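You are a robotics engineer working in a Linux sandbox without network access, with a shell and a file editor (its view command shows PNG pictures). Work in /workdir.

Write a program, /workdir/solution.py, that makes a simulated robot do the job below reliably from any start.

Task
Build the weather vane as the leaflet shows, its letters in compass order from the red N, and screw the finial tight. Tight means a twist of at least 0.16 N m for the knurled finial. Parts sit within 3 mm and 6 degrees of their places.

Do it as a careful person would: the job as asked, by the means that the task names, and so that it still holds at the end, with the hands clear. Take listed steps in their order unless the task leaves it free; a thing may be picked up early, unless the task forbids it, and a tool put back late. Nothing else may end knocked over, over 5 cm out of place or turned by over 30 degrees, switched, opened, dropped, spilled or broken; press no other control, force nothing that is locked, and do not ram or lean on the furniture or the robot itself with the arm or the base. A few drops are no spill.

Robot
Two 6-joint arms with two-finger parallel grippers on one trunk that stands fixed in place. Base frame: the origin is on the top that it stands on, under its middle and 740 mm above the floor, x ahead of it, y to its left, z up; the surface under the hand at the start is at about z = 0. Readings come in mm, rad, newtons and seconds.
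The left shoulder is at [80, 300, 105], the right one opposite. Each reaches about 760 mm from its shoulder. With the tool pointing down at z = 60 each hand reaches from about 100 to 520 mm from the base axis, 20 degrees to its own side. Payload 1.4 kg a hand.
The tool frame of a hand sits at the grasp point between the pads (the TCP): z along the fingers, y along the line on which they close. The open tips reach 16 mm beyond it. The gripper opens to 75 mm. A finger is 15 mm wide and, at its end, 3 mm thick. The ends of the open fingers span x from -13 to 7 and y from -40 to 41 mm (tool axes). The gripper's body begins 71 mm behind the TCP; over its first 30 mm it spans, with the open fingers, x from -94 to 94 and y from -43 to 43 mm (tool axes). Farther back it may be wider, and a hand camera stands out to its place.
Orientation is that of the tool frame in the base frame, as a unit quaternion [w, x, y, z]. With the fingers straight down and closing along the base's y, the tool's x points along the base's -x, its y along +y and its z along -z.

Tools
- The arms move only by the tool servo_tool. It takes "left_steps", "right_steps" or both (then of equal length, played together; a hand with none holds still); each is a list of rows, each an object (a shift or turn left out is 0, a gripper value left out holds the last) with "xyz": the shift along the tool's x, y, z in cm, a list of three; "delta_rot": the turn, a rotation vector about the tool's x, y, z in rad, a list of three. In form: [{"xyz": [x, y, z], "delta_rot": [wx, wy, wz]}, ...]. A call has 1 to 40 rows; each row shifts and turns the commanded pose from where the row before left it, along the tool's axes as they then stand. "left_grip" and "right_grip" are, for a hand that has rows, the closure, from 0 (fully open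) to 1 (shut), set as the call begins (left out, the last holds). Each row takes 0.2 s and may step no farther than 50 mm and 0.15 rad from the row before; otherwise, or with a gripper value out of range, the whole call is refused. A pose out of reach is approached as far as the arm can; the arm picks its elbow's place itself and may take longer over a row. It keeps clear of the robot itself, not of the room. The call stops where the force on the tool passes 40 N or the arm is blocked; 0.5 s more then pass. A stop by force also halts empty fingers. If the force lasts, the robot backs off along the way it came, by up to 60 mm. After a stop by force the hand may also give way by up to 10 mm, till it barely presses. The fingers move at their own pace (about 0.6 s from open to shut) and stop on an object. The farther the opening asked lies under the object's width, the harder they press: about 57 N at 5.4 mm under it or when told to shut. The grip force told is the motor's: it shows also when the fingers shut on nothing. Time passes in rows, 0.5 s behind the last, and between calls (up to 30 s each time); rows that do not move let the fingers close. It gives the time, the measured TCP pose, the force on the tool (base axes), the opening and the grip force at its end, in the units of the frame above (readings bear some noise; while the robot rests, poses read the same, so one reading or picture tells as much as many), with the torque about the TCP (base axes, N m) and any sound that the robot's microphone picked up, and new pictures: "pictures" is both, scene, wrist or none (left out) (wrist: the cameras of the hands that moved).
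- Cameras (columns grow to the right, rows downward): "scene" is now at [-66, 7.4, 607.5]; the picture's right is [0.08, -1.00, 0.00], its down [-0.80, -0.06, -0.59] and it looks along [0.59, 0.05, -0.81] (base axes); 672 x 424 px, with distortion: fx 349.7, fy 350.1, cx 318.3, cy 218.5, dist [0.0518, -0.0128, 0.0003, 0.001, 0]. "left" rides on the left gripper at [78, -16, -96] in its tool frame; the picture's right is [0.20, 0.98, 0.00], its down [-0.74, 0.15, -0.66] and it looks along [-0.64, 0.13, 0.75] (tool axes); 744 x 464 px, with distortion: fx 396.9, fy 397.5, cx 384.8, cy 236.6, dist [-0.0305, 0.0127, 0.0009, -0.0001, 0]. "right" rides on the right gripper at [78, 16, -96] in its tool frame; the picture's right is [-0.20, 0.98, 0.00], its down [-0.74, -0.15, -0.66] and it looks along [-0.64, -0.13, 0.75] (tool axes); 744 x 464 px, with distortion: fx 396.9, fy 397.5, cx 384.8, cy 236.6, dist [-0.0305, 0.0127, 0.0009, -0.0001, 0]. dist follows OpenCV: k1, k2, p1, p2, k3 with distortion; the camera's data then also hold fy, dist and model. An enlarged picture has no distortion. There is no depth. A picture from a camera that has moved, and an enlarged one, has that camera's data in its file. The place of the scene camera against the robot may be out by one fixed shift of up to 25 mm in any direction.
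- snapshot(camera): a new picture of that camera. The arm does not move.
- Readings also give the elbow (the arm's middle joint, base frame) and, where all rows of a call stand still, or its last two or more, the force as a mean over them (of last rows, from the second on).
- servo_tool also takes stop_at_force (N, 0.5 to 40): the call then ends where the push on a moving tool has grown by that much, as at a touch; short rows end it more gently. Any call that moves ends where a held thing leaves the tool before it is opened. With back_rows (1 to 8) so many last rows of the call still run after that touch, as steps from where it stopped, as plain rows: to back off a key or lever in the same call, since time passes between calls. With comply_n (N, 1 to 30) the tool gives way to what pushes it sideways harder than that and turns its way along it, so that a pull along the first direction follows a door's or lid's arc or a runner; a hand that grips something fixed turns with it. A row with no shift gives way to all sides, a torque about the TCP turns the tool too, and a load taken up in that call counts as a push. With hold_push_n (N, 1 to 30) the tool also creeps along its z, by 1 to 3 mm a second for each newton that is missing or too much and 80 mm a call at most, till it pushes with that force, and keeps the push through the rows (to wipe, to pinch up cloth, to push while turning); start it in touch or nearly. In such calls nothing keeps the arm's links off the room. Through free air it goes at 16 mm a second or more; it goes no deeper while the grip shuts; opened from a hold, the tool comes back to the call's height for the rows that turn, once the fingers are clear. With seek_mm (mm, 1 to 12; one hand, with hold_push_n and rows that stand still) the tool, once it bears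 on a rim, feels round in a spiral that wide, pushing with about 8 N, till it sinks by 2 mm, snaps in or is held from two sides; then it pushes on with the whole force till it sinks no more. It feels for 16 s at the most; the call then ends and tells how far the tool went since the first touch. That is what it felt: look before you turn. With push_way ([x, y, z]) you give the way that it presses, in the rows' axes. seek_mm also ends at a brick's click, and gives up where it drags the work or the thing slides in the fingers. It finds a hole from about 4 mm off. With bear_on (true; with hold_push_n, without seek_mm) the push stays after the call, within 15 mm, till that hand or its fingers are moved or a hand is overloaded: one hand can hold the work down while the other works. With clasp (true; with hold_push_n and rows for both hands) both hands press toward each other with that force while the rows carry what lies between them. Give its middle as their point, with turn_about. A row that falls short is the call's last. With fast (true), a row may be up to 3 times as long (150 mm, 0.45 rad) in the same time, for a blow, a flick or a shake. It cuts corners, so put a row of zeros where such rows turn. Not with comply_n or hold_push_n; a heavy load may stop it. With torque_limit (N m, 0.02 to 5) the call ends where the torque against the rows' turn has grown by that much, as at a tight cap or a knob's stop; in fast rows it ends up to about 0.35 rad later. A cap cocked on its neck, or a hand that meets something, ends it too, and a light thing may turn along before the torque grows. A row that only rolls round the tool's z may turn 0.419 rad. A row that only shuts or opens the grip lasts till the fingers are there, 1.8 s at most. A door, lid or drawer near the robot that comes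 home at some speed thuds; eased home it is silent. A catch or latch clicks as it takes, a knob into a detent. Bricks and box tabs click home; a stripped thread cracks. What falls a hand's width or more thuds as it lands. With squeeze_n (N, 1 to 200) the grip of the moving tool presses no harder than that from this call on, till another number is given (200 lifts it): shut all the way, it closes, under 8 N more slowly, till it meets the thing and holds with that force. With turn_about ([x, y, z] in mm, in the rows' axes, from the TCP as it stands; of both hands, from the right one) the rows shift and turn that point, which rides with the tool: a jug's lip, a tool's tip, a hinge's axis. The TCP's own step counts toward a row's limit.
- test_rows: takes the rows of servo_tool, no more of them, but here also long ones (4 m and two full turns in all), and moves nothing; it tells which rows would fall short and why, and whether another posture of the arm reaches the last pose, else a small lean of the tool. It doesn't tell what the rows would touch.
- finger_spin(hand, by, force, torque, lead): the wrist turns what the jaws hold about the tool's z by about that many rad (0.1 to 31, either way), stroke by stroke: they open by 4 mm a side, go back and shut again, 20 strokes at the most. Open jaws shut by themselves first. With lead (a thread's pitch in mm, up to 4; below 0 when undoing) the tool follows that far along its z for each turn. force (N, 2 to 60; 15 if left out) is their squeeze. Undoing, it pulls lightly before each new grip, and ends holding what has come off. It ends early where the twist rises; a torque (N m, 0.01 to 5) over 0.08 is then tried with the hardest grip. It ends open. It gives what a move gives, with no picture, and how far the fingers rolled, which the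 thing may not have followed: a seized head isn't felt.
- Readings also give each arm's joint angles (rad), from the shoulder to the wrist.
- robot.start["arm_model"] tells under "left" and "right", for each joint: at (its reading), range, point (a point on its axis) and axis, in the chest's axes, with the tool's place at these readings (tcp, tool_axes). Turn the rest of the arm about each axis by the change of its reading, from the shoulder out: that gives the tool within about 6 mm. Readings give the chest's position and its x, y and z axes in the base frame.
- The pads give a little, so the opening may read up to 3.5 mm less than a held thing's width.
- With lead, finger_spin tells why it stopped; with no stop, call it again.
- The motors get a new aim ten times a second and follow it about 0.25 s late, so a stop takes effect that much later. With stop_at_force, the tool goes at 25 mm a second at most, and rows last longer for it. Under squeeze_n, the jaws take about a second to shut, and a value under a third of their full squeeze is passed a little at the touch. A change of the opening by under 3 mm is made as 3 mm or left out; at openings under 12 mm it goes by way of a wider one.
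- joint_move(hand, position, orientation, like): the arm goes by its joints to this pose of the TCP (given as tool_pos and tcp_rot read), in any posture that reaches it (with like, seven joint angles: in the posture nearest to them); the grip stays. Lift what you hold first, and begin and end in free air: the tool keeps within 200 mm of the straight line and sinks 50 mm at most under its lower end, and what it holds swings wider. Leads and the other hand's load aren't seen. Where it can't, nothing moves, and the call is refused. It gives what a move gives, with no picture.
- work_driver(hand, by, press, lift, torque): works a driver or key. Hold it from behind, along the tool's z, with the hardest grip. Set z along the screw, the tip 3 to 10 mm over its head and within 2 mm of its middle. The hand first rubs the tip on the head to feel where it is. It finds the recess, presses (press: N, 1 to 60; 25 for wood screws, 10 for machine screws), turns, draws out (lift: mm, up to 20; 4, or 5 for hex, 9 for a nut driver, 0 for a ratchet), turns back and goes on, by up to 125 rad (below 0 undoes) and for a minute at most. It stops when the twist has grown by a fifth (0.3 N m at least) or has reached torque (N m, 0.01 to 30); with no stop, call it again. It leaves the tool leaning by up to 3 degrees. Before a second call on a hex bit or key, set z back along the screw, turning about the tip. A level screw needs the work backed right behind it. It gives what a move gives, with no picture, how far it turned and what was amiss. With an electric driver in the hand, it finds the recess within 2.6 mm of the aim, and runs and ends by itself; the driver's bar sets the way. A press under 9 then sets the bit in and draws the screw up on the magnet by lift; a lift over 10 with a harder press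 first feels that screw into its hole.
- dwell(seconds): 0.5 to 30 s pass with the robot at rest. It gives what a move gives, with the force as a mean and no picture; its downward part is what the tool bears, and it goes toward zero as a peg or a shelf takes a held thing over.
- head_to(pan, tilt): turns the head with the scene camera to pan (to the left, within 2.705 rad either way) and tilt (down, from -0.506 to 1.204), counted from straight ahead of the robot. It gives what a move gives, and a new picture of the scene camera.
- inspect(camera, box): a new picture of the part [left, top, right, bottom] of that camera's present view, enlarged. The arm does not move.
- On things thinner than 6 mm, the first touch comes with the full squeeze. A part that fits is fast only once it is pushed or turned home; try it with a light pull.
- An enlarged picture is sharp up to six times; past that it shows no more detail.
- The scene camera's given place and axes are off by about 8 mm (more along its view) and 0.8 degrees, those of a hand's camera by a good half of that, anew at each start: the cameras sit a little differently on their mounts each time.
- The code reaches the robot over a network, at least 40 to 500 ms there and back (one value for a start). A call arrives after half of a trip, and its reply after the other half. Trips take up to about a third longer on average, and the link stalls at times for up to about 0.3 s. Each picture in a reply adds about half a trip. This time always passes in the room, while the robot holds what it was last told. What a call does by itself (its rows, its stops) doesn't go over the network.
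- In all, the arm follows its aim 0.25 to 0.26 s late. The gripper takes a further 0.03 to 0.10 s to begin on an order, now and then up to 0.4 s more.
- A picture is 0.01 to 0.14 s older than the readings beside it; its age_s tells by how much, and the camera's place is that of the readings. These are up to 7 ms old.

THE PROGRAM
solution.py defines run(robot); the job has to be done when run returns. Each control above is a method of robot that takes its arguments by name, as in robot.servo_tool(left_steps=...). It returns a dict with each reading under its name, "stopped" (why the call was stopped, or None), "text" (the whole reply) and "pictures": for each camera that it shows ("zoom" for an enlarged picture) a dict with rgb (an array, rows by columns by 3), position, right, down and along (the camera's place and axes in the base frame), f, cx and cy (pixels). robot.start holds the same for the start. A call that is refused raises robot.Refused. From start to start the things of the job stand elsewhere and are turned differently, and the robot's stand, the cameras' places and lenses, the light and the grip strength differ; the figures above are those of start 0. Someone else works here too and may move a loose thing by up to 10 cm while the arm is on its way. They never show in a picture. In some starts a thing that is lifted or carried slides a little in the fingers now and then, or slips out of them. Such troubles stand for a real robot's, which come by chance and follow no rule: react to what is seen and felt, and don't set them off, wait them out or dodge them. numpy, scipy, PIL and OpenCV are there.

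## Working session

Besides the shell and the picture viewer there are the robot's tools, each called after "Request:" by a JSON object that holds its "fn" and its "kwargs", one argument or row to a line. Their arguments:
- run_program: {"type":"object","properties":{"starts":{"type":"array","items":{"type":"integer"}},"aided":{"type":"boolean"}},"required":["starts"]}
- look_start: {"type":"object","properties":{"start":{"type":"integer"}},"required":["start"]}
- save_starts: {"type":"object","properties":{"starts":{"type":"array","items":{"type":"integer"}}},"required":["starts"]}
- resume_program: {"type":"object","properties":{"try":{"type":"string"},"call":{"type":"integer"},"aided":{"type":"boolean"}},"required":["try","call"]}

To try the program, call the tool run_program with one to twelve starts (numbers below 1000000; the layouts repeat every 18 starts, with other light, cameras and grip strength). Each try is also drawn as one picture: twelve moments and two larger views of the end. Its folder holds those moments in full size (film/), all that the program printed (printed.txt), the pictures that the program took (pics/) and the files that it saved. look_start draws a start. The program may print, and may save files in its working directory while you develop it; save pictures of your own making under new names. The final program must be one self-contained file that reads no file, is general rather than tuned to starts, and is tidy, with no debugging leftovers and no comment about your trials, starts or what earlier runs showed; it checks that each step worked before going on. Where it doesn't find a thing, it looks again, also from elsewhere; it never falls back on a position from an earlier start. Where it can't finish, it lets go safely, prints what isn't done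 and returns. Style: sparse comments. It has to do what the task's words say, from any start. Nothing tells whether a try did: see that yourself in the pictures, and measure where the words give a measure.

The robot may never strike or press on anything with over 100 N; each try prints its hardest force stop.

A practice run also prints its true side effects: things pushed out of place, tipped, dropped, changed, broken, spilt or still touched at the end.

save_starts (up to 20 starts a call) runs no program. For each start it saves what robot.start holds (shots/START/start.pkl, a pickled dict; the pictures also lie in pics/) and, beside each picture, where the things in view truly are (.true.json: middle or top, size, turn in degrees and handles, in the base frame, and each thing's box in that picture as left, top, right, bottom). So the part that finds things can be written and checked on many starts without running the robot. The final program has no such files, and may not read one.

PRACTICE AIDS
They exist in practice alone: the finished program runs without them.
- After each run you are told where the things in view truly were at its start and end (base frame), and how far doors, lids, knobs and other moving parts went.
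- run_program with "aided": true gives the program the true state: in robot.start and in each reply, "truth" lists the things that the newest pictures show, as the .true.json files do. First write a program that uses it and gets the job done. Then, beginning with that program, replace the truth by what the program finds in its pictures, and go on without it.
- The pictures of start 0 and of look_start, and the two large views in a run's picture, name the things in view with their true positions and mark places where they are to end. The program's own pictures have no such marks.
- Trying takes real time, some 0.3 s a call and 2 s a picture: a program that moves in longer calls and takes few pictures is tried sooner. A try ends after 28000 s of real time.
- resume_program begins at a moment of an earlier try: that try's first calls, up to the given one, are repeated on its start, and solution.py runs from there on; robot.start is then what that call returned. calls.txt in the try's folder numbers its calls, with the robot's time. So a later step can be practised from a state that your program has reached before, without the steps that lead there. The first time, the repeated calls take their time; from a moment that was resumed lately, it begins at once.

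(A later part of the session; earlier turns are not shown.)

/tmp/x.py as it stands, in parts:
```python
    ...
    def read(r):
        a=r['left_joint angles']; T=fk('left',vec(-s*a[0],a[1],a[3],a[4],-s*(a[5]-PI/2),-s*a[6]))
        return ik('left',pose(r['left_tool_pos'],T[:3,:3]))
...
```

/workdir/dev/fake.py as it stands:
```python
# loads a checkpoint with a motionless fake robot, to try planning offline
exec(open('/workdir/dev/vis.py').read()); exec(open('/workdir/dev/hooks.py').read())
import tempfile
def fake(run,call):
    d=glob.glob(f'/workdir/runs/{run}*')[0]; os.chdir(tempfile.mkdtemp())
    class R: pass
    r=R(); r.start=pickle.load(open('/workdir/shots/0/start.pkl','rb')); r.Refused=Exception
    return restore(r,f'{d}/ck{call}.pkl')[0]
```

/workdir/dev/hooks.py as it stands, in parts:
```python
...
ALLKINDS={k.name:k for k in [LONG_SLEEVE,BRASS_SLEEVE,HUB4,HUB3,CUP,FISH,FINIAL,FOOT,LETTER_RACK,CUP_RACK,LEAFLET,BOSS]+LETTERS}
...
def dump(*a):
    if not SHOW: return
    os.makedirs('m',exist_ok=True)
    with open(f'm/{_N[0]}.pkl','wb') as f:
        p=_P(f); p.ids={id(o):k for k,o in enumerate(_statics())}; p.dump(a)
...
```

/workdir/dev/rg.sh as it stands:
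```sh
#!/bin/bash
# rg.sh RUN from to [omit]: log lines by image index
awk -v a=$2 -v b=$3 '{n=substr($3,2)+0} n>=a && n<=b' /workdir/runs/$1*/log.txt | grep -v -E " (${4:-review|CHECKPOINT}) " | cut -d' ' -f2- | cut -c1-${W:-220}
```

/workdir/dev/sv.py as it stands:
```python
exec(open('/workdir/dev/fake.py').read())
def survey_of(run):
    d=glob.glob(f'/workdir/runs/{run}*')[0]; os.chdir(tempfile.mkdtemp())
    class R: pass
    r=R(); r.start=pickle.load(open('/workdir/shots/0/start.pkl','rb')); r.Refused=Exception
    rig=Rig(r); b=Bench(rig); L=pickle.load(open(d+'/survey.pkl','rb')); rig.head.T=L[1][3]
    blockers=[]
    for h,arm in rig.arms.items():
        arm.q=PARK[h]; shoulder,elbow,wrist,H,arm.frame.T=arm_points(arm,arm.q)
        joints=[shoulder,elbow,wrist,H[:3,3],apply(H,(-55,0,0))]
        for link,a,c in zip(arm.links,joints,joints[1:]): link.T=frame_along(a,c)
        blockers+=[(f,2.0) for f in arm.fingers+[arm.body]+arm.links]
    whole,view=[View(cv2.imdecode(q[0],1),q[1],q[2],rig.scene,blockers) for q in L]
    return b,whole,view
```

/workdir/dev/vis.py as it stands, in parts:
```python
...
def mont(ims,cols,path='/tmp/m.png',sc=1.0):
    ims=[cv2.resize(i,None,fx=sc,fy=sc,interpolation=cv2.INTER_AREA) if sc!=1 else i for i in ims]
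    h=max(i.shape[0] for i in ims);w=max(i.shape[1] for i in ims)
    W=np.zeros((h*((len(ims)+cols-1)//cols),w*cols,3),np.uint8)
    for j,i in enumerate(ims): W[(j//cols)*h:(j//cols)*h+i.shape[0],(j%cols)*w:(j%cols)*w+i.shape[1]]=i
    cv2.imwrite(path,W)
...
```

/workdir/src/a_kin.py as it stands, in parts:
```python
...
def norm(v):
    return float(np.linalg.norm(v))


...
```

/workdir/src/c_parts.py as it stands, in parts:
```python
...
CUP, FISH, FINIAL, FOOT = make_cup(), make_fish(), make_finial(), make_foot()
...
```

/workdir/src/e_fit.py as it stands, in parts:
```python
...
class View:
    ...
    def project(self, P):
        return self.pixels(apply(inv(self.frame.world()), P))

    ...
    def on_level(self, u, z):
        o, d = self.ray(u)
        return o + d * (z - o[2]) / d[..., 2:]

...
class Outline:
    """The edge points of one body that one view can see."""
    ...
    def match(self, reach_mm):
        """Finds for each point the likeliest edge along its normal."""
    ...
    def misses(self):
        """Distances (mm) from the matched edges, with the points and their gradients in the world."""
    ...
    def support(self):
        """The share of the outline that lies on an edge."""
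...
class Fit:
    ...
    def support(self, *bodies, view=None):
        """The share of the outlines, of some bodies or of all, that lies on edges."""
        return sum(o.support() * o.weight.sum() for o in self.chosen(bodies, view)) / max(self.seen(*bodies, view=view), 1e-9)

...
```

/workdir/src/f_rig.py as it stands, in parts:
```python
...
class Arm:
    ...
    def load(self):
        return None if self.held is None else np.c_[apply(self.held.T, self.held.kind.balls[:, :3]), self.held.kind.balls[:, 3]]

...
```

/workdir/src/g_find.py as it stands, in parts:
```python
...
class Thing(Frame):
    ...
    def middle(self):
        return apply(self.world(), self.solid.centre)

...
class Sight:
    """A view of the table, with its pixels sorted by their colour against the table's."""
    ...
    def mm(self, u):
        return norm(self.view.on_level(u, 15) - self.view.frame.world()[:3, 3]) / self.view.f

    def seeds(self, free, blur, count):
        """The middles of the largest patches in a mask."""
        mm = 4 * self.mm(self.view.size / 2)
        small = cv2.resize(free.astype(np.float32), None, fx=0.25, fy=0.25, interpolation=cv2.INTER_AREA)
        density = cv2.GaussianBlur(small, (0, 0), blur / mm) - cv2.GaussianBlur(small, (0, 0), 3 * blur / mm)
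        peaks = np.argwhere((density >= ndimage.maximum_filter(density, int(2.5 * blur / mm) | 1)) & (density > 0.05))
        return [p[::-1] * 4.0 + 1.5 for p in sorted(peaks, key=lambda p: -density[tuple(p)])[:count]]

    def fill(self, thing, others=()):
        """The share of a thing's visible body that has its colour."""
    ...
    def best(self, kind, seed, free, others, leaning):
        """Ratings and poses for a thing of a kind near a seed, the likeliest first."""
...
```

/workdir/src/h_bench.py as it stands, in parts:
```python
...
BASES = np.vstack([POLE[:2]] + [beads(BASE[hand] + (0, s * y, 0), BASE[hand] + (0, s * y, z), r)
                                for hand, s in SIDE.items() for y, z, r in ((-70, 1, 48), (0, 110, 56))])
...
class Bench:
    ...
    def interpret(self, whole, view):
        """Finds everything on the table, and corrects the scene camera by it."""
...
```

```bash
cd /workdir && W=220 dev/rg.sh 039_start59 0 24 'measure|off' ; W=220 dev/rg.sh 039_start59 300 344 'measure|off|turn|review'; ls runs/039_start59 | grep -E "i(00[0-9]|01[0-9]|02[0-2]|30|31)" | tr '\n' ' '
```

```text
c7 i0 mount left 0.97 [77.9 -18.3 -98.3]
c15 i0 mount right 0.98 [77.7 17.2 -96]
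c32 i1 locate left 0.64 11 9 [5.94 3.9]
c34 i2 locate left 0.68 4 3 [5.62 1.71]
c34 i3 rack (0.81 0.63)
c38 i3 locate right 0.64 14 10 [4.4 2.42]
c40 i4 locate right 0.72 9 8 [0.75 0.68]
c42 i5 CHECKPOINT 42
c44 i5 locate right 0.67 3 2 [3.6 3.01]
c44 i6 examine fish pointer (0.81 0.84 0.82 0.82 0.82 0.82 0.82 0.84 0.82 0.84 0.82 0.82 0.82) [24.1 178.8] [523.3 -120.2 29] [-0.01 -0.01 -1]
c45 i7 eye 40 [-32.4 0 9.46]
c45 i8 CHECKPOINT 45
c47 i8 locate right 0.56 11 5 [4.24 0.92]
c47 i9 examine wind cup (0.59 0.64 0.65 0.43 0.08 0.24 0.25 0.64 0.64 0.33 0.06 0.03 0.08) [4 4.09] [448.6 -159.9 8.37] [0.18 0.98 0.01]
c47 i10 CHECKPOINT 47
c49 i10 locate right 0.54 7 2 [2.09 0.37]
c49 i11 examine wind cup (0.69 0.69 0.69 0.31 0.15 0.17 0.13 0.69 0.69 0.46 0.69 0.69 0.69) [0.98 2.22] [308.3 -386.3 7.44] [0.18 0.98 -0.02]
c49 i12 CHECKPOINT 49
c51 i12 locate left 0.58 14 8 [2.27 0.5]
c51 i13 examine wind cup (0.11 0.03 0 0 0 0 0.05 0.09 0.07 0.06 0.14 0.09 0.12) [65.6 42.5] [447 203.7 23.2] [0.35 0.34 -0.87]
c51 i14 TROUBLE the wind cup is not where it was seen
c66 i14 review cup rack 0.83 True 0.97
c66 i14 review letter rack 0.84 True 1
c66 i14 review west letter 0.78 True 0.78
c66 i14 review east letter 0.69 True 0.82
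c66 i14 review north letter 0.76 True 0.95
c66 i14 review south letter 0.6 True 0.82
c66 i14 review long sleeve 0.95 True 1
c66 i14 review long sleeve 0.93 True 1
c66 i14 review four-way hub 0.84 True 1
c66 i14 review fish pointer 0.8 True 1
c66 i14 review brass sleeve 0.93 True 1
c66 i14 review finial 0.74 True 0.86
c66 i14 review three-way hub 0.78 True 0.75
c66 i14 review wind cup 0.72 True 1
c66 i14 review wind cup 0.61 True 1
c66 i15 CHECKPOINT 66
c68 i15 locate right 0.65 11 8 [2.04 0.47]
c68 i16 examine finial (0.81 0.79 0.8 0.78 0.79 0.77 0.77 0.8 0.23 0.35 0.43 0.42 0.42) [0.02 1.67] [192.1 -13.7 14] [1 0.02 -0.02]
c68 i17 CHECKPOINT 68
c70 i17 locate left 0.64 9 7 [2.84 0.62]
c70 i19 CHECKPOINT 70
c72 i19 locate right 0.63 12 7 [1.24 0.34]
c72 i20 examine wind cup (0 0 0 0 0 0 0) [10.1 7.61] [223.3 -16.4 15.3] [0.22 -0.97 0.03]
c72 i21 TROUBLE the wind cup is not where it was seen
c87 i21 review cup rack 0.83 True 0.97
c87 i21 review letter rack 0.84 True 1
c87 i21 review west letter 0.79 True 0.72
c87 i21 review east letter 0.69 True 0.82
c87 i21 review north letter 0.76 True 0.95
c87 i21 review south letter 0.61 True 0.82
c87 i21 review long sleeve 0.95 True 0.8
c87 i21 review long sleeve 0.92 True 1
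c87 i21 review four-way hub 0.83 True 1
c87 i21 review fish pointer 0.8 True 1
c87 i21 review brass sleeve 0.93 True 1
c87 i21 review finial 0.71 True 0.86
c87 i21 review three-way hub 0.78 True 0.75
c87 i21 review wind cup 0.72 True 1
c87 i21 review wind cup 0.59 True 1
c87 i22 CHECKPOINT 87
c87 i22 PLAN long sleeve left slide 7.39 18 0 0
c87 i22 post right 22 1.71
c89 i22 locate right 0.72 2 1 [2.18 0.29]
c93 i24 locate left 0.54 6 3 [2.03 1.13]
c770 i302 back (5.64 4.5 4.47 4.3 3.87 -10.7 -31.4)
c774 i303 seated wind cup 0.88 [-0.31 -0.16 -0.08] [0.41 0.06 -0.54]
c774 i303 CHECKPOINT 774
c776 i303 locate right 0.69 14 11 [3.43 1.47]
c776 i305 CHECKPOINT 776
c778 i305 locate left 0 2 0 [0 0]
c778 i306 examine wind cup (0) [0 0] [605.2 124.8 11.4] [0.14 -0.91 -0.39]
c778 i307 TROUBLE the wind cup is not where it was seen
c793 i308 CHECKPOINT 793
c795 i308 locate right 0.6 5 3 [0.84 0.87]
c795 i309 examine wind cup (0 0.26 0.24 0.24 0.25 0.32 0.27 0 0 0 0 0 0 0.3 0.29 0.23 0.15 0.19 0.29 0.3 0.35 0.2 0.1 0.02 0.13 0.2 0.24 0.21 0.2 0.29 0.25 0.28 0.3 0.18 0.04 0.07 0.13) [263.7 142.3] [582.9 157.8 5.8] [0
c795 i310 TROUBLE the wind cup is not where it was seen
c809 i311 CHECKPOINT 809
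c811 i311 locate right 0.7 14 10 [2.26 0.45]
c811 i313 CHECKPOINT 811
c813 i313 locate left 0 2 0 [0 0]
c813 i314 examine wind cup (0 0.14 0.3 0.13 0.35 0.34 0.34 0.34 0.32 0.35 0.35 0.35 0.01 0.35 0.19 0.08 -0.05 0.03 -0.08 0.35 0.34 0.04 0.34 0.07 0.07 0.47 0.25 0.1 -0.06 0.02 -0.03) [66.2 31.9] [702.2 102.8 13.7] [0.07 
c813 i315 CHECKPOINT 813
c813 i315 PLAN wind cup right SHOVE 157.9 [0 39 0] [707.9 137.2 13.7]
c815 i315 locate right 0 1 0 [0 0]
c817 i324 TROUBLE the wind cup is not where it was
c834 i325 CHECKPOINT 834
c836 i325 locate left 0.55 16 11 [3.8 0.86]
c836 i326 examine wind cup (0.12 0 0 0 0 0 0 0 0 0 0.1 0.11 0.12) [13.6 2.68] [299.7 209.5 9.17] [0.45 0.34 -0.83]
c836 i327 TROUBLE the wind cup is not where it was seen
c850 i328 CHECKPOINT 850
c852 i328 locate right 0.54 9 5 [3.05 0.71]
c852 i329 examine wind cup (0.12 0 0 0 0 0 0 0 0 0 0.12 0.13 0.12) [20.9 7.91] [257.8 -361.3 -2.49] [0.8 0.59 0.05]
c852 i330 TROUBLE the wind cup is not where it was seen
c866 i331 CHECKPOINT 866
c868 i331 locate right 0.64 14 9 [1.51 0.33]
c868 i333 CHECKPOINT 868
c870 i333 locate left 0 2 0 [0 0]
c870 i334 examine wind cup (0 0.25 0.26 0.25 0.4 0.4 0.34 0.43 0.19 0.2 0.39 0.14 0.16 0.38 0.15 0.14 0.05 0 0 0.51 0.41 0.17 0.49 0.36 0.22 0.52 0.26 0.24 0 0 0.01) [127.4 34] [722.9 52.3 7.64] [0.22 -0.88 -0.42]
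c870 i335 CHECKPOINT 870
c870 i335 TROUBLE no hand gets at the wind cup
c885 i336 CHECKPOINT 885
c888 i336 locate left 0.53 16 8 [2.12 0.72]
c888 i337 examine wind cup (0.11 0 0 0 0 0 0 0 0 0 0.11 0.12 0.16) [62.8 57.6] [306 210.1 10.3] [0.37 0.35 -0.86]
c888 i338 TROUBLE the wind cup is not where it was seen
c903 i339 CHECKPOINT 903
c905 i339 locate right 0.62 13 12 [0.42 0.45]
c905 i340 examine wind cup (0.15 0.1 0 0 0.1 0 0 0.1 0 0 0.15 0.16 0.16) [3.62 1.86] [528.2 -92.8 8.82] [0.71 0.7 -0.11]
c905 i341 TROUBLE the wind cup is not where it was seen
c919 i342 CHECKPOINT 919
c921 i342 locate right 0.7 2 1 [5.91 3.18]
c921 i343 examine wind cup (0 0 0 0 0.32 0.29 0.33 0.09 0 0 0 0 0 0 0 0 0 0.07 0.07 0 0 0 0 -0.02 0 0 0 0 0 0.07 0.07 0 0 0 0 -0.02 0) [47.7 179.4] [536.5 -60.6 11] [-0.42 0.61 0.67]
c921 i344 TROUBLE the wind cup is not where it was seen
c922 i344 END the wind cup is not where it was seen 1720.3
i000_survey.jpg i001_locate.jpg i002_locate.jpg i003_locate.jpg i004_locate.jpg i005_locate.jpg i006_examine.jpg i007_eye.jpg i008_locate.jpg i009_examine.jpg i010_locate.jpg i011_examine.jpg i012_locate.jpg i013_examine.jpg i014_review.jpg i015_locate.jpg i016_examine.jpg i017_locate.jpg i018_around.jpg i019_locate.jpg i020_examine.jpg i021_review.jpg i022_locate.jpg i300_measure.jpg i301_measure.jpg i302_measure.jpg i303_locate.jpg i304_around.jpg i305_locate.jpg i306_examine.jpg i307_review.jpg i308_locate.jpg i309_examine.jpg i310_review.jpg i311_locate.jpg i312_around.jpg i313_locate.jpg i314_examine.jpg i315_locate.jpg i316_measure.jpg i317_measure.jpg i318_measure.jpg i319_measure.jpg 
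```

```bash
cd /workdir && python3 -c "
import cv2
im=cv2.imread('runs/039_start59/i000_survey.jpg'); print(im.shape); cv2.imwrite('/tmp/m.png',cv2.resize(im,None,fx=0.75,fy=0.75,interpolation=cv2.INTER_AREA))"
```

```text
(796, 2081, 3)
```

View /tmp/m.png

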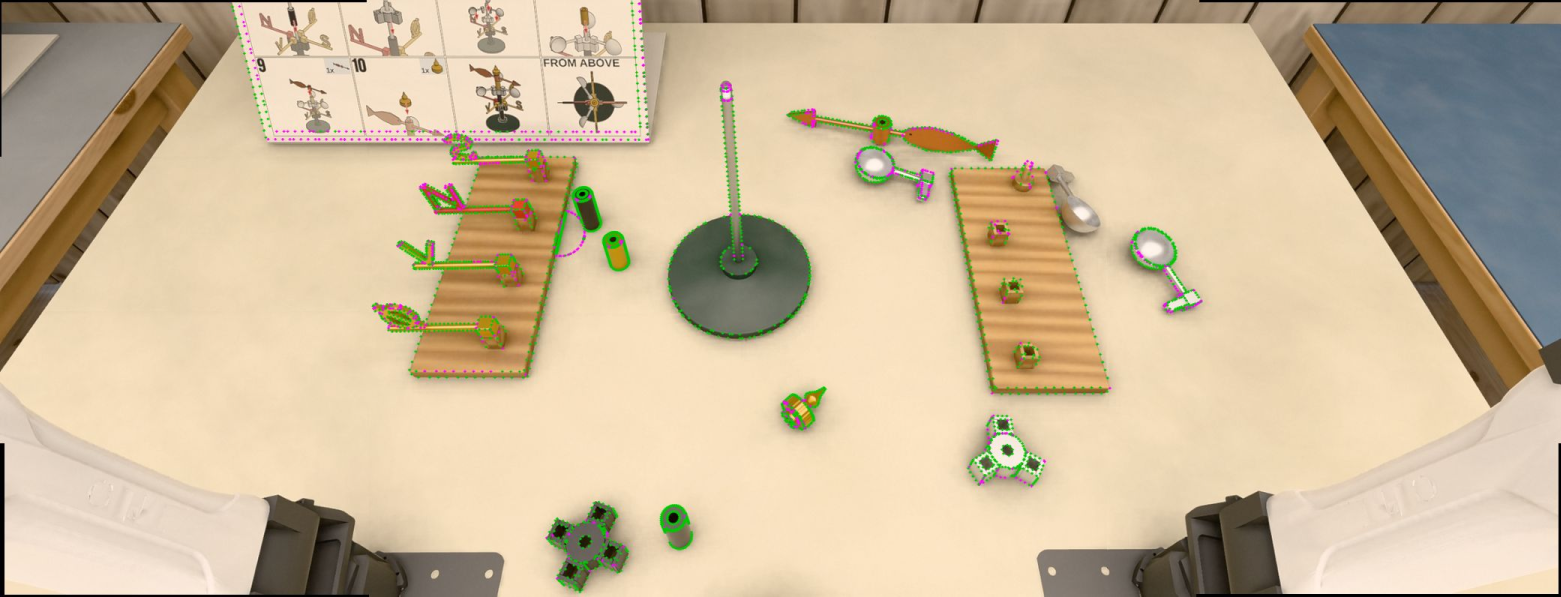

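```bash
cd /workdir && cat > /tmp/t.py <<'EOF'
exec(open('/workdir/dev/sv.py').read())
b,whole,view=survey_of('039_start59')
t0=time.time(); b.interpret(whole,view); print(time.time()-t0)
for t in b.things: print(t.kind.name,t.middle(),round(t.quality,2))
s=b.sight
known=[t for t in b.things if not (t.kind is CUP and t.middle()[1]>0)]
free=s.free('steel',known,BASES)
im=view.rgb[:,:,::-1].copy(); im[free]=(255,0,0)
for k,u in enumerate(s.seeds(free,8.0,8)):
    cv2.circle(im,tuple(u.astype(int)),8,(0,0,255),2); cv2.putText(im,str(k),tuple(u.astype(int)+10),0,0.8,(0,0,255),2)
    near=[t for t in known if norm(view.project(t.middle())-u)*s.mm(u)<t.solid.radius+140]
    print(k,view.on_level(u,10),[[round(r,2) for r,_ in s.best(CUP,u,free,near,l)[:4]] for l in (False,True)])
cv2.imwrite('/tmp/m.png',cv2.resize(im,None,fx=0.75,fy=0.75,interpolation=cv2.INTER_AREA))
pickle.dump((b.wall,b.rig.scene.T,[(t.kind.name,t.T,t.quality) for t in b.things]),open('/tmp/f59.pkl','wb'))
EOF
python3 /tmp/t.py
```

```text
18.996545553207397
foot [341.48  31.78 127.5 ] 0.94
leaflet [585.89 346.67 142.11] 0.78
cup rack [ 346.09 -241.73   22.  ] 0.83
letter rack [362.74 265.24  16.  ] 0.85
west letter [332.34 286.14  42.44] 0.69
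east letter [267.11 286.97  43.97] 0.68
north letter [397.46 285.51  42.35] 0.67
south letter [462.55 285.89  41.77] 0.55
long sleeve [105.21  70.46  25.  ] 0.96
long sleeve [405.25 185.14  25.  ] 0.88
four-way hub [ 96.34 138.11  11.  ] 0.84
fish pointer [ 518.93 -128.49   17.94] 0.77
brass sleeve [358.23 150.6   20.  ] 0.94
finial [206.03 -29.39  14.07] 0.7
three-way hub [ 167.44 -189.36   11.  ] 0.74
wind cup [ 343.5  -376.79    8.33] 0.66
wind cup [ 462.87 -125.92    8.56] 0.55
wind cup [397.2  196.81  24.79] 0.52
0 [ 398.58 -319.21   10.  ] [[np.float64(0.33), np.float64(0.31), np.float64(0.31), np.float64(0.28)], [np.float64(0.41), np.float64(0.41), np.float64(0.41), np.float64(0.4)]]
1 [ 454.   -305.01   10.  ] [[np.float64(0.34), np.float64(0.33), np.float64(0.31), np.float64(0.29)], [np.float64(0.41), np.float64(0.4), np.float64(0.4), np.float64(0.4)]]
2 [103.74 115.69  10.  ] [[np.float64(0.31), np.float64(0.28), np.float64(0.21), np.float64(0.17)], [np.float64(0.45), np.float64(0.44), np.float64(0.44), np.float64(0.43)]]
3 [403.12 203.85  10.  ] [[np.float64(0.23), np.float64(0.23), np.float64(0.2), np.float64(0.18)], [np.float64(0.5), np.float64(0.5), np.float64(0.5), np.float64(0.45)]]
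4 [ 142.87 -187.34   10.  ] [[np.float64(0.26), np.float64(0.23), np.float64(0.19), np.float64(0.13)], [np.float64(0.29), np.float64(0.28), np.float64(0.27), np.float64(0.27)]]
5 [ 354.77 -348.92   10.  ] [[np.float64(0.33), np.float64(0.31), np.float64(0.31), np.float64(0.28)], [np.float64(0.37), np.float64(0.37), np.float64(0.37), np.float64(0.33)]]
6 [ 171.89 -173.19   10.  ] [[np.float64(0.26), np.float64(0.24), np.float64(0.22), np.float64(0.19)], [np.float64(0.28), np.float64(0.28), np.float64(0.27), np.float64(0.26)]]
7 [ 76.78 127.61  10.  ] [[np.float64(0.28), np.float64(0.17), 0.0, 0.0], [np.float64(0.47), np.float64(0.47), np.float64(0.45), np.float64(0.43)]]
```

View /tmp/m.png

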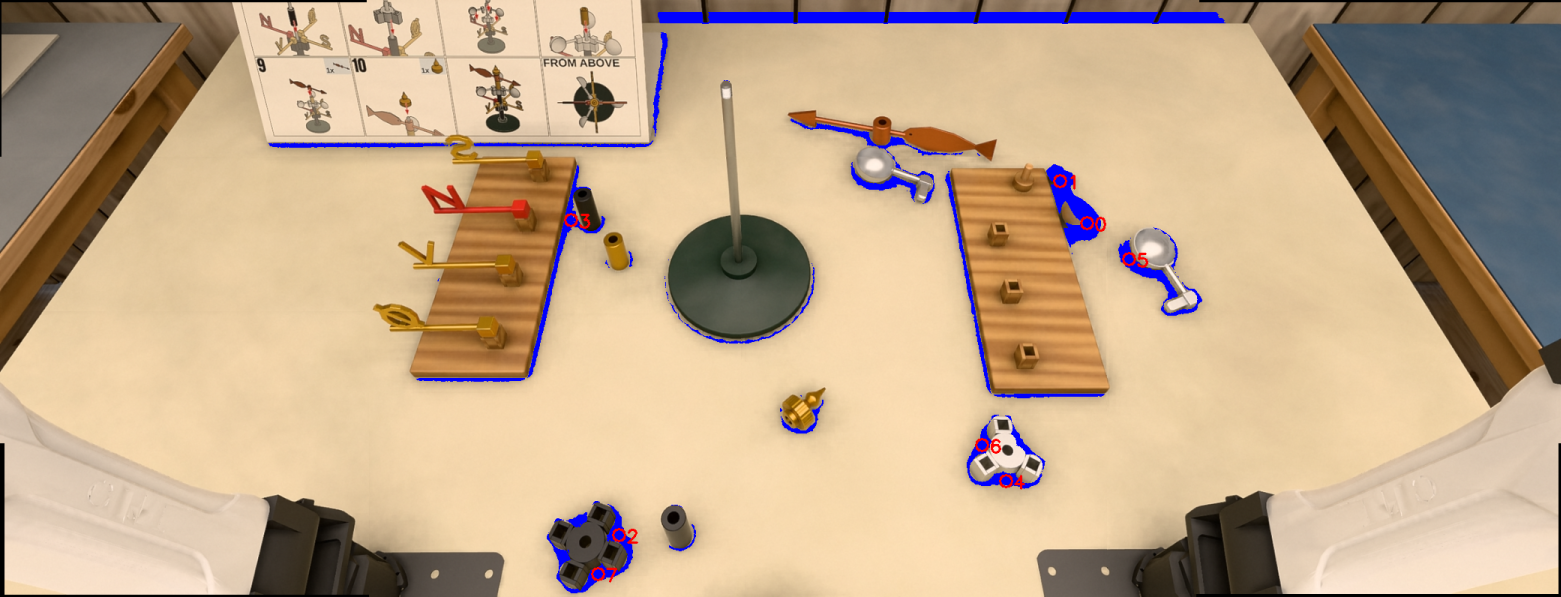

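```bash
cd /workdir && sed -n '/^CUP/,/^FINIAL/p' src/c_parts.py | head -40; sed -n '/^class Kind/,/^def /p' src/c_parts.py | head -60; cat > /tmp/t.py <<'EOF'
exec(open('/workdir/dev/sv.py').read())
b,whole,view=survey_of('039_start59')
b.wall,b.rig.scene.T,L=pickle.load(open('/tmp/f59.pkl','rb'))
b.things=[Thing(ALLKINDS[n],T) for n,T,q in L]; s=Sight(view,b.wall)
known=b.things[:-1]
free=s.free('steel',known,BASES); ims=[]
for k,u in enumerate(s.seeds(free,8.0,8)):
    if k not in (0,2,3,7): continue
    near=[t for t in known if norm(view.project(t.middle())-u)*s.mm(u)<t.solid.radius+140]
    r,t=s.best(CUP,u,free,near,True)[0]
    o=Outline(view,t,near,160); o.match(1.0)
    print(k,r,t.quality,t.middle(),t.T[2,:3],'sup',o.support(),'fill',s.fill(t,near),'shown',o.weight.sum()/o.whole)
    im=cv2.resize(view.rgb[:,:,::-1],None,fx=3,fy=3,interpolation=cv2.INTER_CUBIC); plain=im.copy()
    rr=o.misses()[0]; good=(o.found>0)&(abs(rr)<0.3+0.9*o.mm)
    for uu,g in zip(o.u,good): cv2.circle(im,tuple(np.int32((uu+0.5)*3)),2,(0,200,0) if g else (255,0,255),-1)
    x,y=(u*3).astype(int); y=min(y,im.shape[0]-240)
    if k==0: ims.append(plain[y-240:y+240,x-240:x+240])
    ims.append(im[y-240:y+240,x-240:x+240])
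mont(ims,3)
EOF
python3 /tmp/t.py
```

```text
CUP, FISH, FINIAL, FOOT = make_cup(), make_fish(), make_finial(), make_foot()
LETTER_RACK, CUP_RACK = make_rack('letter rack', RACK_SEATS, []), make_rack('cup rack', [vec(-20, y, 32) for y in (-100, -34, 32)], [(20, 103)])
STACK = LONG_SLEEVE, HUB4, LONG_SLEEVE, HUB3, BRASS_SLEEVE, FISH, FINIAL
SEATS, WAYS = COLLAR + np.cumsum([0, 50, HUB_HEIGHT, 50, HUB_HEIGHT, 40, 27.5]), {HUB4: 4, HUB3: 3}
ROUND = LONG_SLEEVE, BRASS_SLEEVE, FINIAL
LEAFLET, BASE_PLATE = make_leaflet(), make_base_plate()
# clockwise as seen from above
LETTERS = [make_letter('north letter', 'red', [(57.7, 44.6), (57.7, 11.8), (82.3, 44.6), (82.3, 11.8)]),
           make_letter('east letter', 'brass', [(67.7 + 11.8 * math.cos(a), 28 + 16 * math.sin(a)) for a in np.arange(13) * PI / 6],
                       [(53.4, 10.8), (82, 45.2)]),
           make_letter('south letter', 'brass', [(69 + x, 28.3 + z) for x, z in S_HALF + [(-x, -z) for x, z in S_HALF[::-1]]]),
           make_letter('west letter', 'brass', [(55.2, 44.6), (68.7, 12.2), (82.2, 44.6)])]
PARTS = [*STACK, *LETTERS, CUP, CUP, CUP]


def tipped(*ups):
    """Attitudes that bring these directions of a part to the top."""
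    return [Rot.align_vectors([EZ], [unit(up)])[0].as_matrix() for up in ups]


def any_way_up(n):
    z, a = (np.arange(n) + 0.5) * 2 / n - 1, np.arange(n) * 2.39996
    return tipped(*np.c_[np.sqrt(1 - z * z) * np.cos(a), np.sqrt(1 - z * z) * np.sin(a), z])


# how each kind comes to rest on the table, how it may lean on other things, and the turn after which it looks the same
for kinds, rests, leans, period in (
        ([LONG_SLEEVE, BRASS_SLEEVE], tipped(EZ, EX), tipped((1, 0, 0.4)), PI),
        ([HUB4], tipped(EZ), any_way_up(60)[26:], PI / 2),
        ([HUB3], tipped(EZ), any_way_up(60)[26:], 2 * PI / 3),
        ([CUP], tipped((0.2, 1, 0), (-0.04, -1, 0)), any_way_up(90), 2 * PI),
        ([FISH], tipped((0.04, 0, 1), (0.04, 0, -1), (0.07, 1, 0), (0.07, -1, 0)), tipped(*[(x, math.cos(a), math.sin(a)) for x in (-0.17, 0, 0.17) for a in np.arange(12) * PI / 6]), 2 * PI),
        ([FINIAL], tipped(EX, EZ), tipped((1, 0, -0.5), (1, 0, 0.5), (1, 0, 1)), 2 * PI),
        (LETTERS, tipped(EY, -EY), any_way_up(60), 2 * PI),
        ([LETTER_RACK, CUP_RACK, FOOT, LEAFLET], tipped(EZ), [], 2 * PI)):
    for kind in kinds:
        kind.rests, kind.leans, kind.period = rests, leans, period
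class Kind:
    def __init__(self, name, colour, pieces, balls, marks=(), step=1.2):
        self.name, self.colour = name, colour
        self.solid = Solid(pieces, marks, step, TONES[colour])
        self.balls = np.vstack(balls).astype(float)


def make_sleeve(name, colour, height):
0 0.41071010752426546 0.4980154673990507 [ 420.47 -289.34   41.69] [ 0.82 -0.45 -0.35] sup 0.49821508478892346 fill 1.0 shown 0.5018021179477166
2 0.4491577997146069 0.5160188327670155 [ 70.57 121.76  26.38] [0.18 0.37 0.91] sup 0.5276884800337792 fill 0.8260869565217391 shown 0.6586135582008863
3 0.5046037518687034 0.5773667789961766 [403.21 199.12  18.25] [ 0.14  0.34 -0.93] sup 0.58705848881925 fill 0.8378378378378378 shown 0.6826921558935067
7 0.46743435490963103 0.5363589927630141 [ 70.63 122.11  25.12] [0.14 0.37 0.92] sup 0.4895629842945209 fill 0.7272727272727273 shown 0.654320538690406
```

View /tmp/m.png

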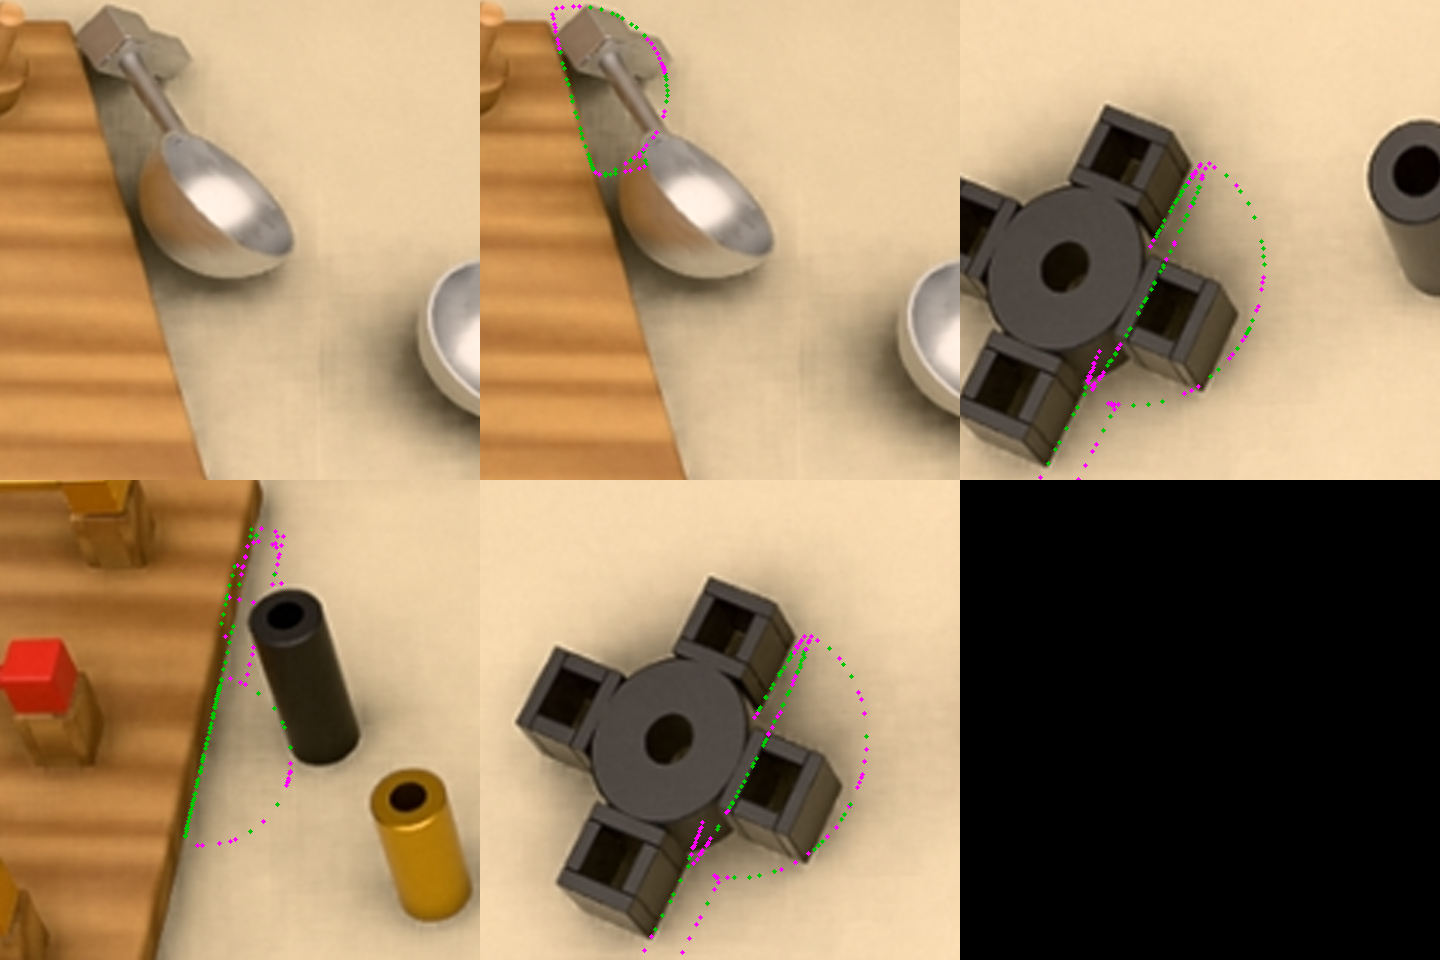

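```bash
cd /workdir && sed -n '/^class View/,/^class Fit/p' src/e_fit.py; sed -n '/^def make_cup/,/^def make_fish/p' src/c_parts.py
```

```text
class View:
    """An undistorted picture, the frame of its camera, and the things that may block its sight."""

    def __init__(self, rgb, f, centre, frame, blockers=(), inner=0.5):
        self.rgb, self.f, self.centre, self.frame = rgb, f, np.asarray(centre, float), frame
        self.blockers, self.inner = list(blockers), inner
        self.size = vec(rgb.shape[1], rgb.shape[0])
        self.smooth = cv2.GaussianBlur(rgb.astype(np.float32), (0, 0), 0.8)
        fine = np.linalg.norm(np.diff(self.smooth[::4], axis=1), axis=2)
        self.floor = max(1.2, 2.5 * float(np.median(fine)))
        self.maps = {}

    def pixels(self, C):
        return C[..., :2] / np.maximum(C[..., 2:], 1.0) * self.f + self.centre

    def project(self, P):
        return self.pixels(apply(inv(self.frame.world()), P))

    def ray(self, u):
        T = self.frame.world()
        return T[:3, 3], unit(np.insert((np.asarray(u) - self.centre) / self.f, 2, 1.0, -1)) @ T[:3, :3].T

    def on_level(self, u, z):
        o, d = self.ray(u)
        return o + d * (z - o[2]) / d[..., 2:]

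    def inside(self, u, border=3):
        return ((u >= border) & (u < self.size - border)).all(-1)

    def edge_maps(self, scale):
        """Edge strength in eight directions, shrunk by scale and spread by a pixel."""
        if scale not in self.maps:
            small = cv2.resize(self.smooth, None, fx=1 / scale, fy=1 / scale, interpolation=cv2.INTER_AREA)
            gx, gy = cv2.Sobel(small, cv2.CV_32F, 1, 0) / 8, cv2.Sobel(small, cv2.CV_32F, 0, 1) / 8
            xx, xy, yy = (gx * gx).sum(2), (gx * gy).sum(2), (gy * gy).sum(2)
            g = np.sqrt(xx + yy)
            angle = 0.5 * np.arctan2(2 * xy, xx - yy)
            ridge = np.clip(g / (cv2.GaussianBlur(g, (0, 0), 2.0) + 0.5 * self.floor) - 0.7, 0, 1)
            strength = ridge * g / (g + 1.5 * self.floor)
            maps = [cv2.GaussianBlur(cv2.dilate(strength * np.cos(angle - k * PI / 8) ** 8, np.ones((2, 2))),
                                     (0, 0), 0.7) for k in range(8)]
            self.maps[scale] = np.stack(maps).astype(np.float32)
        return self.maps[scale]

    def tone_map(self, tone, scale):
        if (tone, scale) not in self.maps:
            small = cv2.resize(self.smooth, None, fx=1 / scale, fy=1 / scale, interpolation=cv2.INTER_AREA)
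            self.maps[tone, scale] = cv2.dilate(np.log(small + 8) @ np.float32(tone), np.ones((3, 3)))[None]
        return self.maps[tone, scale]


def patches(maps, layer, cells, reach):
    """The values of layered maps within reach of some cells."""
    _, h, w = maps.shape
    c, d = np.round(cells).astype(int), np.arange(-reach, reach + 1)
    x, y = np.clip(c[:, :1] + d, 0, w - 1), np.clip(c[:, 1:] + d, 0, h - 1)
    return maps.ravel()[(layer * h + y)[:, :, None] * w + x[:, None, :]]


class Outline:
    """The edge points of one body that one view can see."""

    def __init__(self, view, body, others=(), most=500, self_hiding=True):
        solid, W, cam = body.solid, body.world(), view.frame.world()
        M = inv(cam) @ W
        eye = inv(M)[:3, 3]
        i, rim = solid.edges_from(eye)
        C = apply(M, solid.P[i])
        u = view.pixels(C)
        t = view.pixels(C + solid.tangent[i] @ M[:3, :3].T * 0.1) - u
        span = np.linalg.norm(t, axis=1) * np.maximum(C[:, 2], 1.0) / view.f * 10
        k = np.nonzero(view.inside(u) & (C[:, 2] > 20) & (span > 0.3))[0]
        share = max(1.0, len(k) / most)
        k = k[(np.arange(int(len(k) / share)) * share).astype(int)]
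        self.whole = float((solid.length[i[k]] * span[k]).sum()) * share
        if self_hiding and len(k):
            k = k[~solid.hides(eye, solid.P[i[k]], solid.owner[i[k]])]
        for other, grow in [(b, 0.2) for b in others if b is not body] + view.blockers:
            if len(k) and other is not body:
                O = inv(other.world())
                k = k[~other.solid.hides(apply(O, cam[:3, 3]), apply(O @ W, solid.P[i[k]]), grow=grow)]
        self.view, self.body = view, body
        self.P, self.u, self.rim = solid.P[i[k]], u[k], rim[k]
        t = t[k] / np.linalg.norm(t[k], axis=1)[:, None]
        self.normal = np.c_[-t[:, 1], t[:, 0]]
        outward = view.pixels(C[k] + (solid.na + solid.nb)[i[k]] @ M[:3, :3].T * 0.1) - self.u
        self.normal[(outward * self.normal).sum(1) < 0] *= -1
        self.mm = C[k, 2] / view.f
        self.weight = solid.length[i[k]] * span[k] * share * np.where(self.rim, 1.0, view.inner)
        self.shift = np.zeros(2)

    def scores(self, scale, reach):
        """How well the outline lies on edges, for every shift of up to reach cells either way."""
        sectors = np.round(heading(self.normal) / (PI / 8)).astype(int) % 8
        found = patches(self.view.edge_maps(scale), sectors[:, None], (self.u + 0.5) / scale, reach)
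        return np.tensordot(self.weight.astype(np.float32), found, 1)

    def contrasts(self, scale, reach):
        """How well the body's colour stands out inside the outline, for every shift of up to reach cells either way."""
        cells = (self.view.project(apply(self.body.world(), self.P[self.rim])) + 0.5) / scale - 0.5
        step = (self.normal * np.maximum(3.0 / self.mm / scale, 2.0)[:, None])[self.rim]
        inner, outer = (patches(self.view.tone_map(self.body.solid.tone, scale), 0, cells + side * step, reach) for side in (-1, 1))
        return np.tensordot(self.weight[self.rim].astype(np.float32), np.clip(inner - outer, -0.5, 1), 1)

    def match(self, reach_mm):
        """Finds for each point the likeliest edge along its normal."""
        view, n = self.view, self.normal
        if not len(n):
            self.target, self.found = np.zeros(0), np.zeros(0)
            return
        reach = max(2.0, reach_mm / float(np.median(self.mm)))
        s = np.arange(-math.ceil(reach) - 2, math.ceil(reach) + 3, dtype=np.float32)
        t = np.c_[n[:, 1], -n[:, 0]]
        line = (self.u + self.shift)[:, None] + n[:, None] * s[:, None]

        def colours(side):
            grid = (line + t[:, None] * side).astype(np.float32)
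            return cv2.remap(view.smooth, grid[..., 0], grid[..., 1], cv2.INTER_LINEAR, borderMode=cv2.BORDER_REPLICATE)

        a, b, c = colours(-1.5), colours(0.0), colours(1.5)
        mean = (a + b + c) / 3
        g = np.linalg.norm(mean[:, 2:] - mean[:, :-2], axis=2) / 2
        across = np.linalg.norm(a - c, axis=2)[:, 2:-2] / 3
        lo, mid, hi = g[:, :-2], g[:, 1:-1], g[:, 2:]
        peak = (mid >= lo) & (mid > hi) & (mid > view.floor) & (across < 0.55 * mid + 0.3 * view.floor)
        worth = peak * mid / (mid + 4 * view.floor) * np.exp(-(s[2:-2] / reach) ** 2)
        r, j = np.arange(len(n)), worth.argmax(1)
        lo, mid, hi = lo[r, j], mid[r, j], hi[r, j]
        fine = np.clip(0.5 * (lo - hi) / np.minimum(lo - 2 * mid + hi, -1e-6), -0.5, 0.5)
        self.target = ((self.u + self.shift) * n).sum(1) + s[2:-2][j] + fine
        self.found = peak[r, j] * mid / (mid + 1.5 * view.floor)

    def misses(self):
        """Distances (mm) from the matched edges, with the points and their gradients in the world."""
        cam = self.view.frame.world()
        X = apply(self.body.world(), self.P)
        C = apply(inv(cam), X)
        r = ((self.view.pixels(C) * self.normal).sum(1) - self.target) * self.mm
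        g = np.c_[self.normal, -(self.normal * C[:, :2]).sum(1) / C[:, 2]]
        return r, X, g @ cam[:3, :3].T

    def support(self):
        """The share of the outline that lies on an edge."""
        if not len(self.P):
            return 0.0
        r = self.misses()[0]
        good = (self.found > 0) * np.exp(-(r / (0.3 + 0.9 * self.mm)) ** 4)
        return float((good * self.weight).sum() / self.weight.sum())


class Fit:
def make_cup():
    pieces, balls = pegged(12.3)
    bowl = pose((56.8, 3, 7), rx(PI / 2))
    pieces += [rod(6.1, 36.3, 7, 3), lathe([(21 * math.cos(a), 21 * math.sin(a)) for a in np.linspace(0, 1.5, 9)], 32, bowl)]
    balls += [beads((9, 0, 7), (36, 0, 7), 3), [(56.8, -6, 7, 12)],
              np.c_[apply(bowl, ring(16.5, 4, 14)), np.full(14, 5)], np.c_[apply(bowl, ring(11, 11, 8)), np.full(8, 5.5)]]
    return Kind('wind cup', 'steel', pieces, balls, [(apply(bowl, ring(19.9, 0, 40)), EY)])


def make_fish():
```

```bash
cd /workdir && python3 - <<'EOF'
import glob,re,numpy as np,collections
for kind in ('wind cup','fish pointer','three-way hub','four-way hub','finial','letter'):
    C=collections.Counter()
    for f in sorted(glob.glob('runs/03[3-9]*/log.txt')):
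        for l in open(f):
            m=re.search(r'examine \w* ?'+kind+r' \((.*)\) \[(.*)\] \[(.*)\] \[(.*)\]',l) or re.search(r'examine '+kind+r' \((.*)\) \[(.*)\] \[(.*)\] \[(.*)\]',l)
            if m and max(map(float,m[1].split()))>0.55:
                up=np.array(m[4].split(),float)
                if kind=='finial': up=np.array([np.hypot(*up[:2]),0,up[2]])
                C[tuple((np.round(up/0.15)*0.15).round(2)+0)]+=1
    print(kind,[(tuple(map(float,k)),n) for k,n in C.most_common()])
EOF
```

```text
wind cup [((0.15, 1.05, 0.0), 72), ((0.0, -1.05, 0.0), 13), ((0.0, 1.05, 0.0), 5), ((0.15, 0.9, -0.45), 4), ((0.0, 1.05, 0.15), 3), ((0.15, 1.05, 0.15), 2), ((0.0, -1.05, 0.15), 2), ((0.15, 0.9, 0.45), 2), ((-0.15, 0.75, 0.6), 2), ((-0.3, 0.9, 0.45), 2), ((0.15, 0.9, -0.3), 1), ((0.0, 0.9, 0.45), 1)]
fish pointer [((0.0, 0.0, 1.05), 15), ((0.0, 0.0, -1.05), 13), ((0.0, -1.05, 0.0), 3), ((0.0, 0.3, 0.9), 2), ((0.0, 1.05, 0.0), 2), ((-0.15, 0.0, 1.05), 2), ((0.15, -1.05, 0.0), 2), ((0.0, -0.3, 0.9), 1), ((0.0, -0.3, -0.9), 1), ((0.0, 0.75, -0.6), 1), ((0.15, 1.05, 0.0), 1), ((0.0, -0.75, 0.6), 1), ((0.0, 0.9, -0.3), 1), ((-0.15, 0.0, -1.05), 1)]
three-way hub [((0.0, 0.0, 1.05), 6), ((-0.45, -0.9, 0.0), 1)]
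four-way hub [((0.0, 0.0, 1.05), 4)]
finial [((1.05, 0.0, 0.0), 32)]
letter [((0.0, 0.0, 1.05), 20), ((0.0, -1.05, 0.0), 17), ((0.0, 1.05, 0.0), 3), ((-0.15, 0.0, 1.05), 1), ((0.15, -1.05, 0.0), 1), ((-0.15, -1.05, 0.0), 1)]
```

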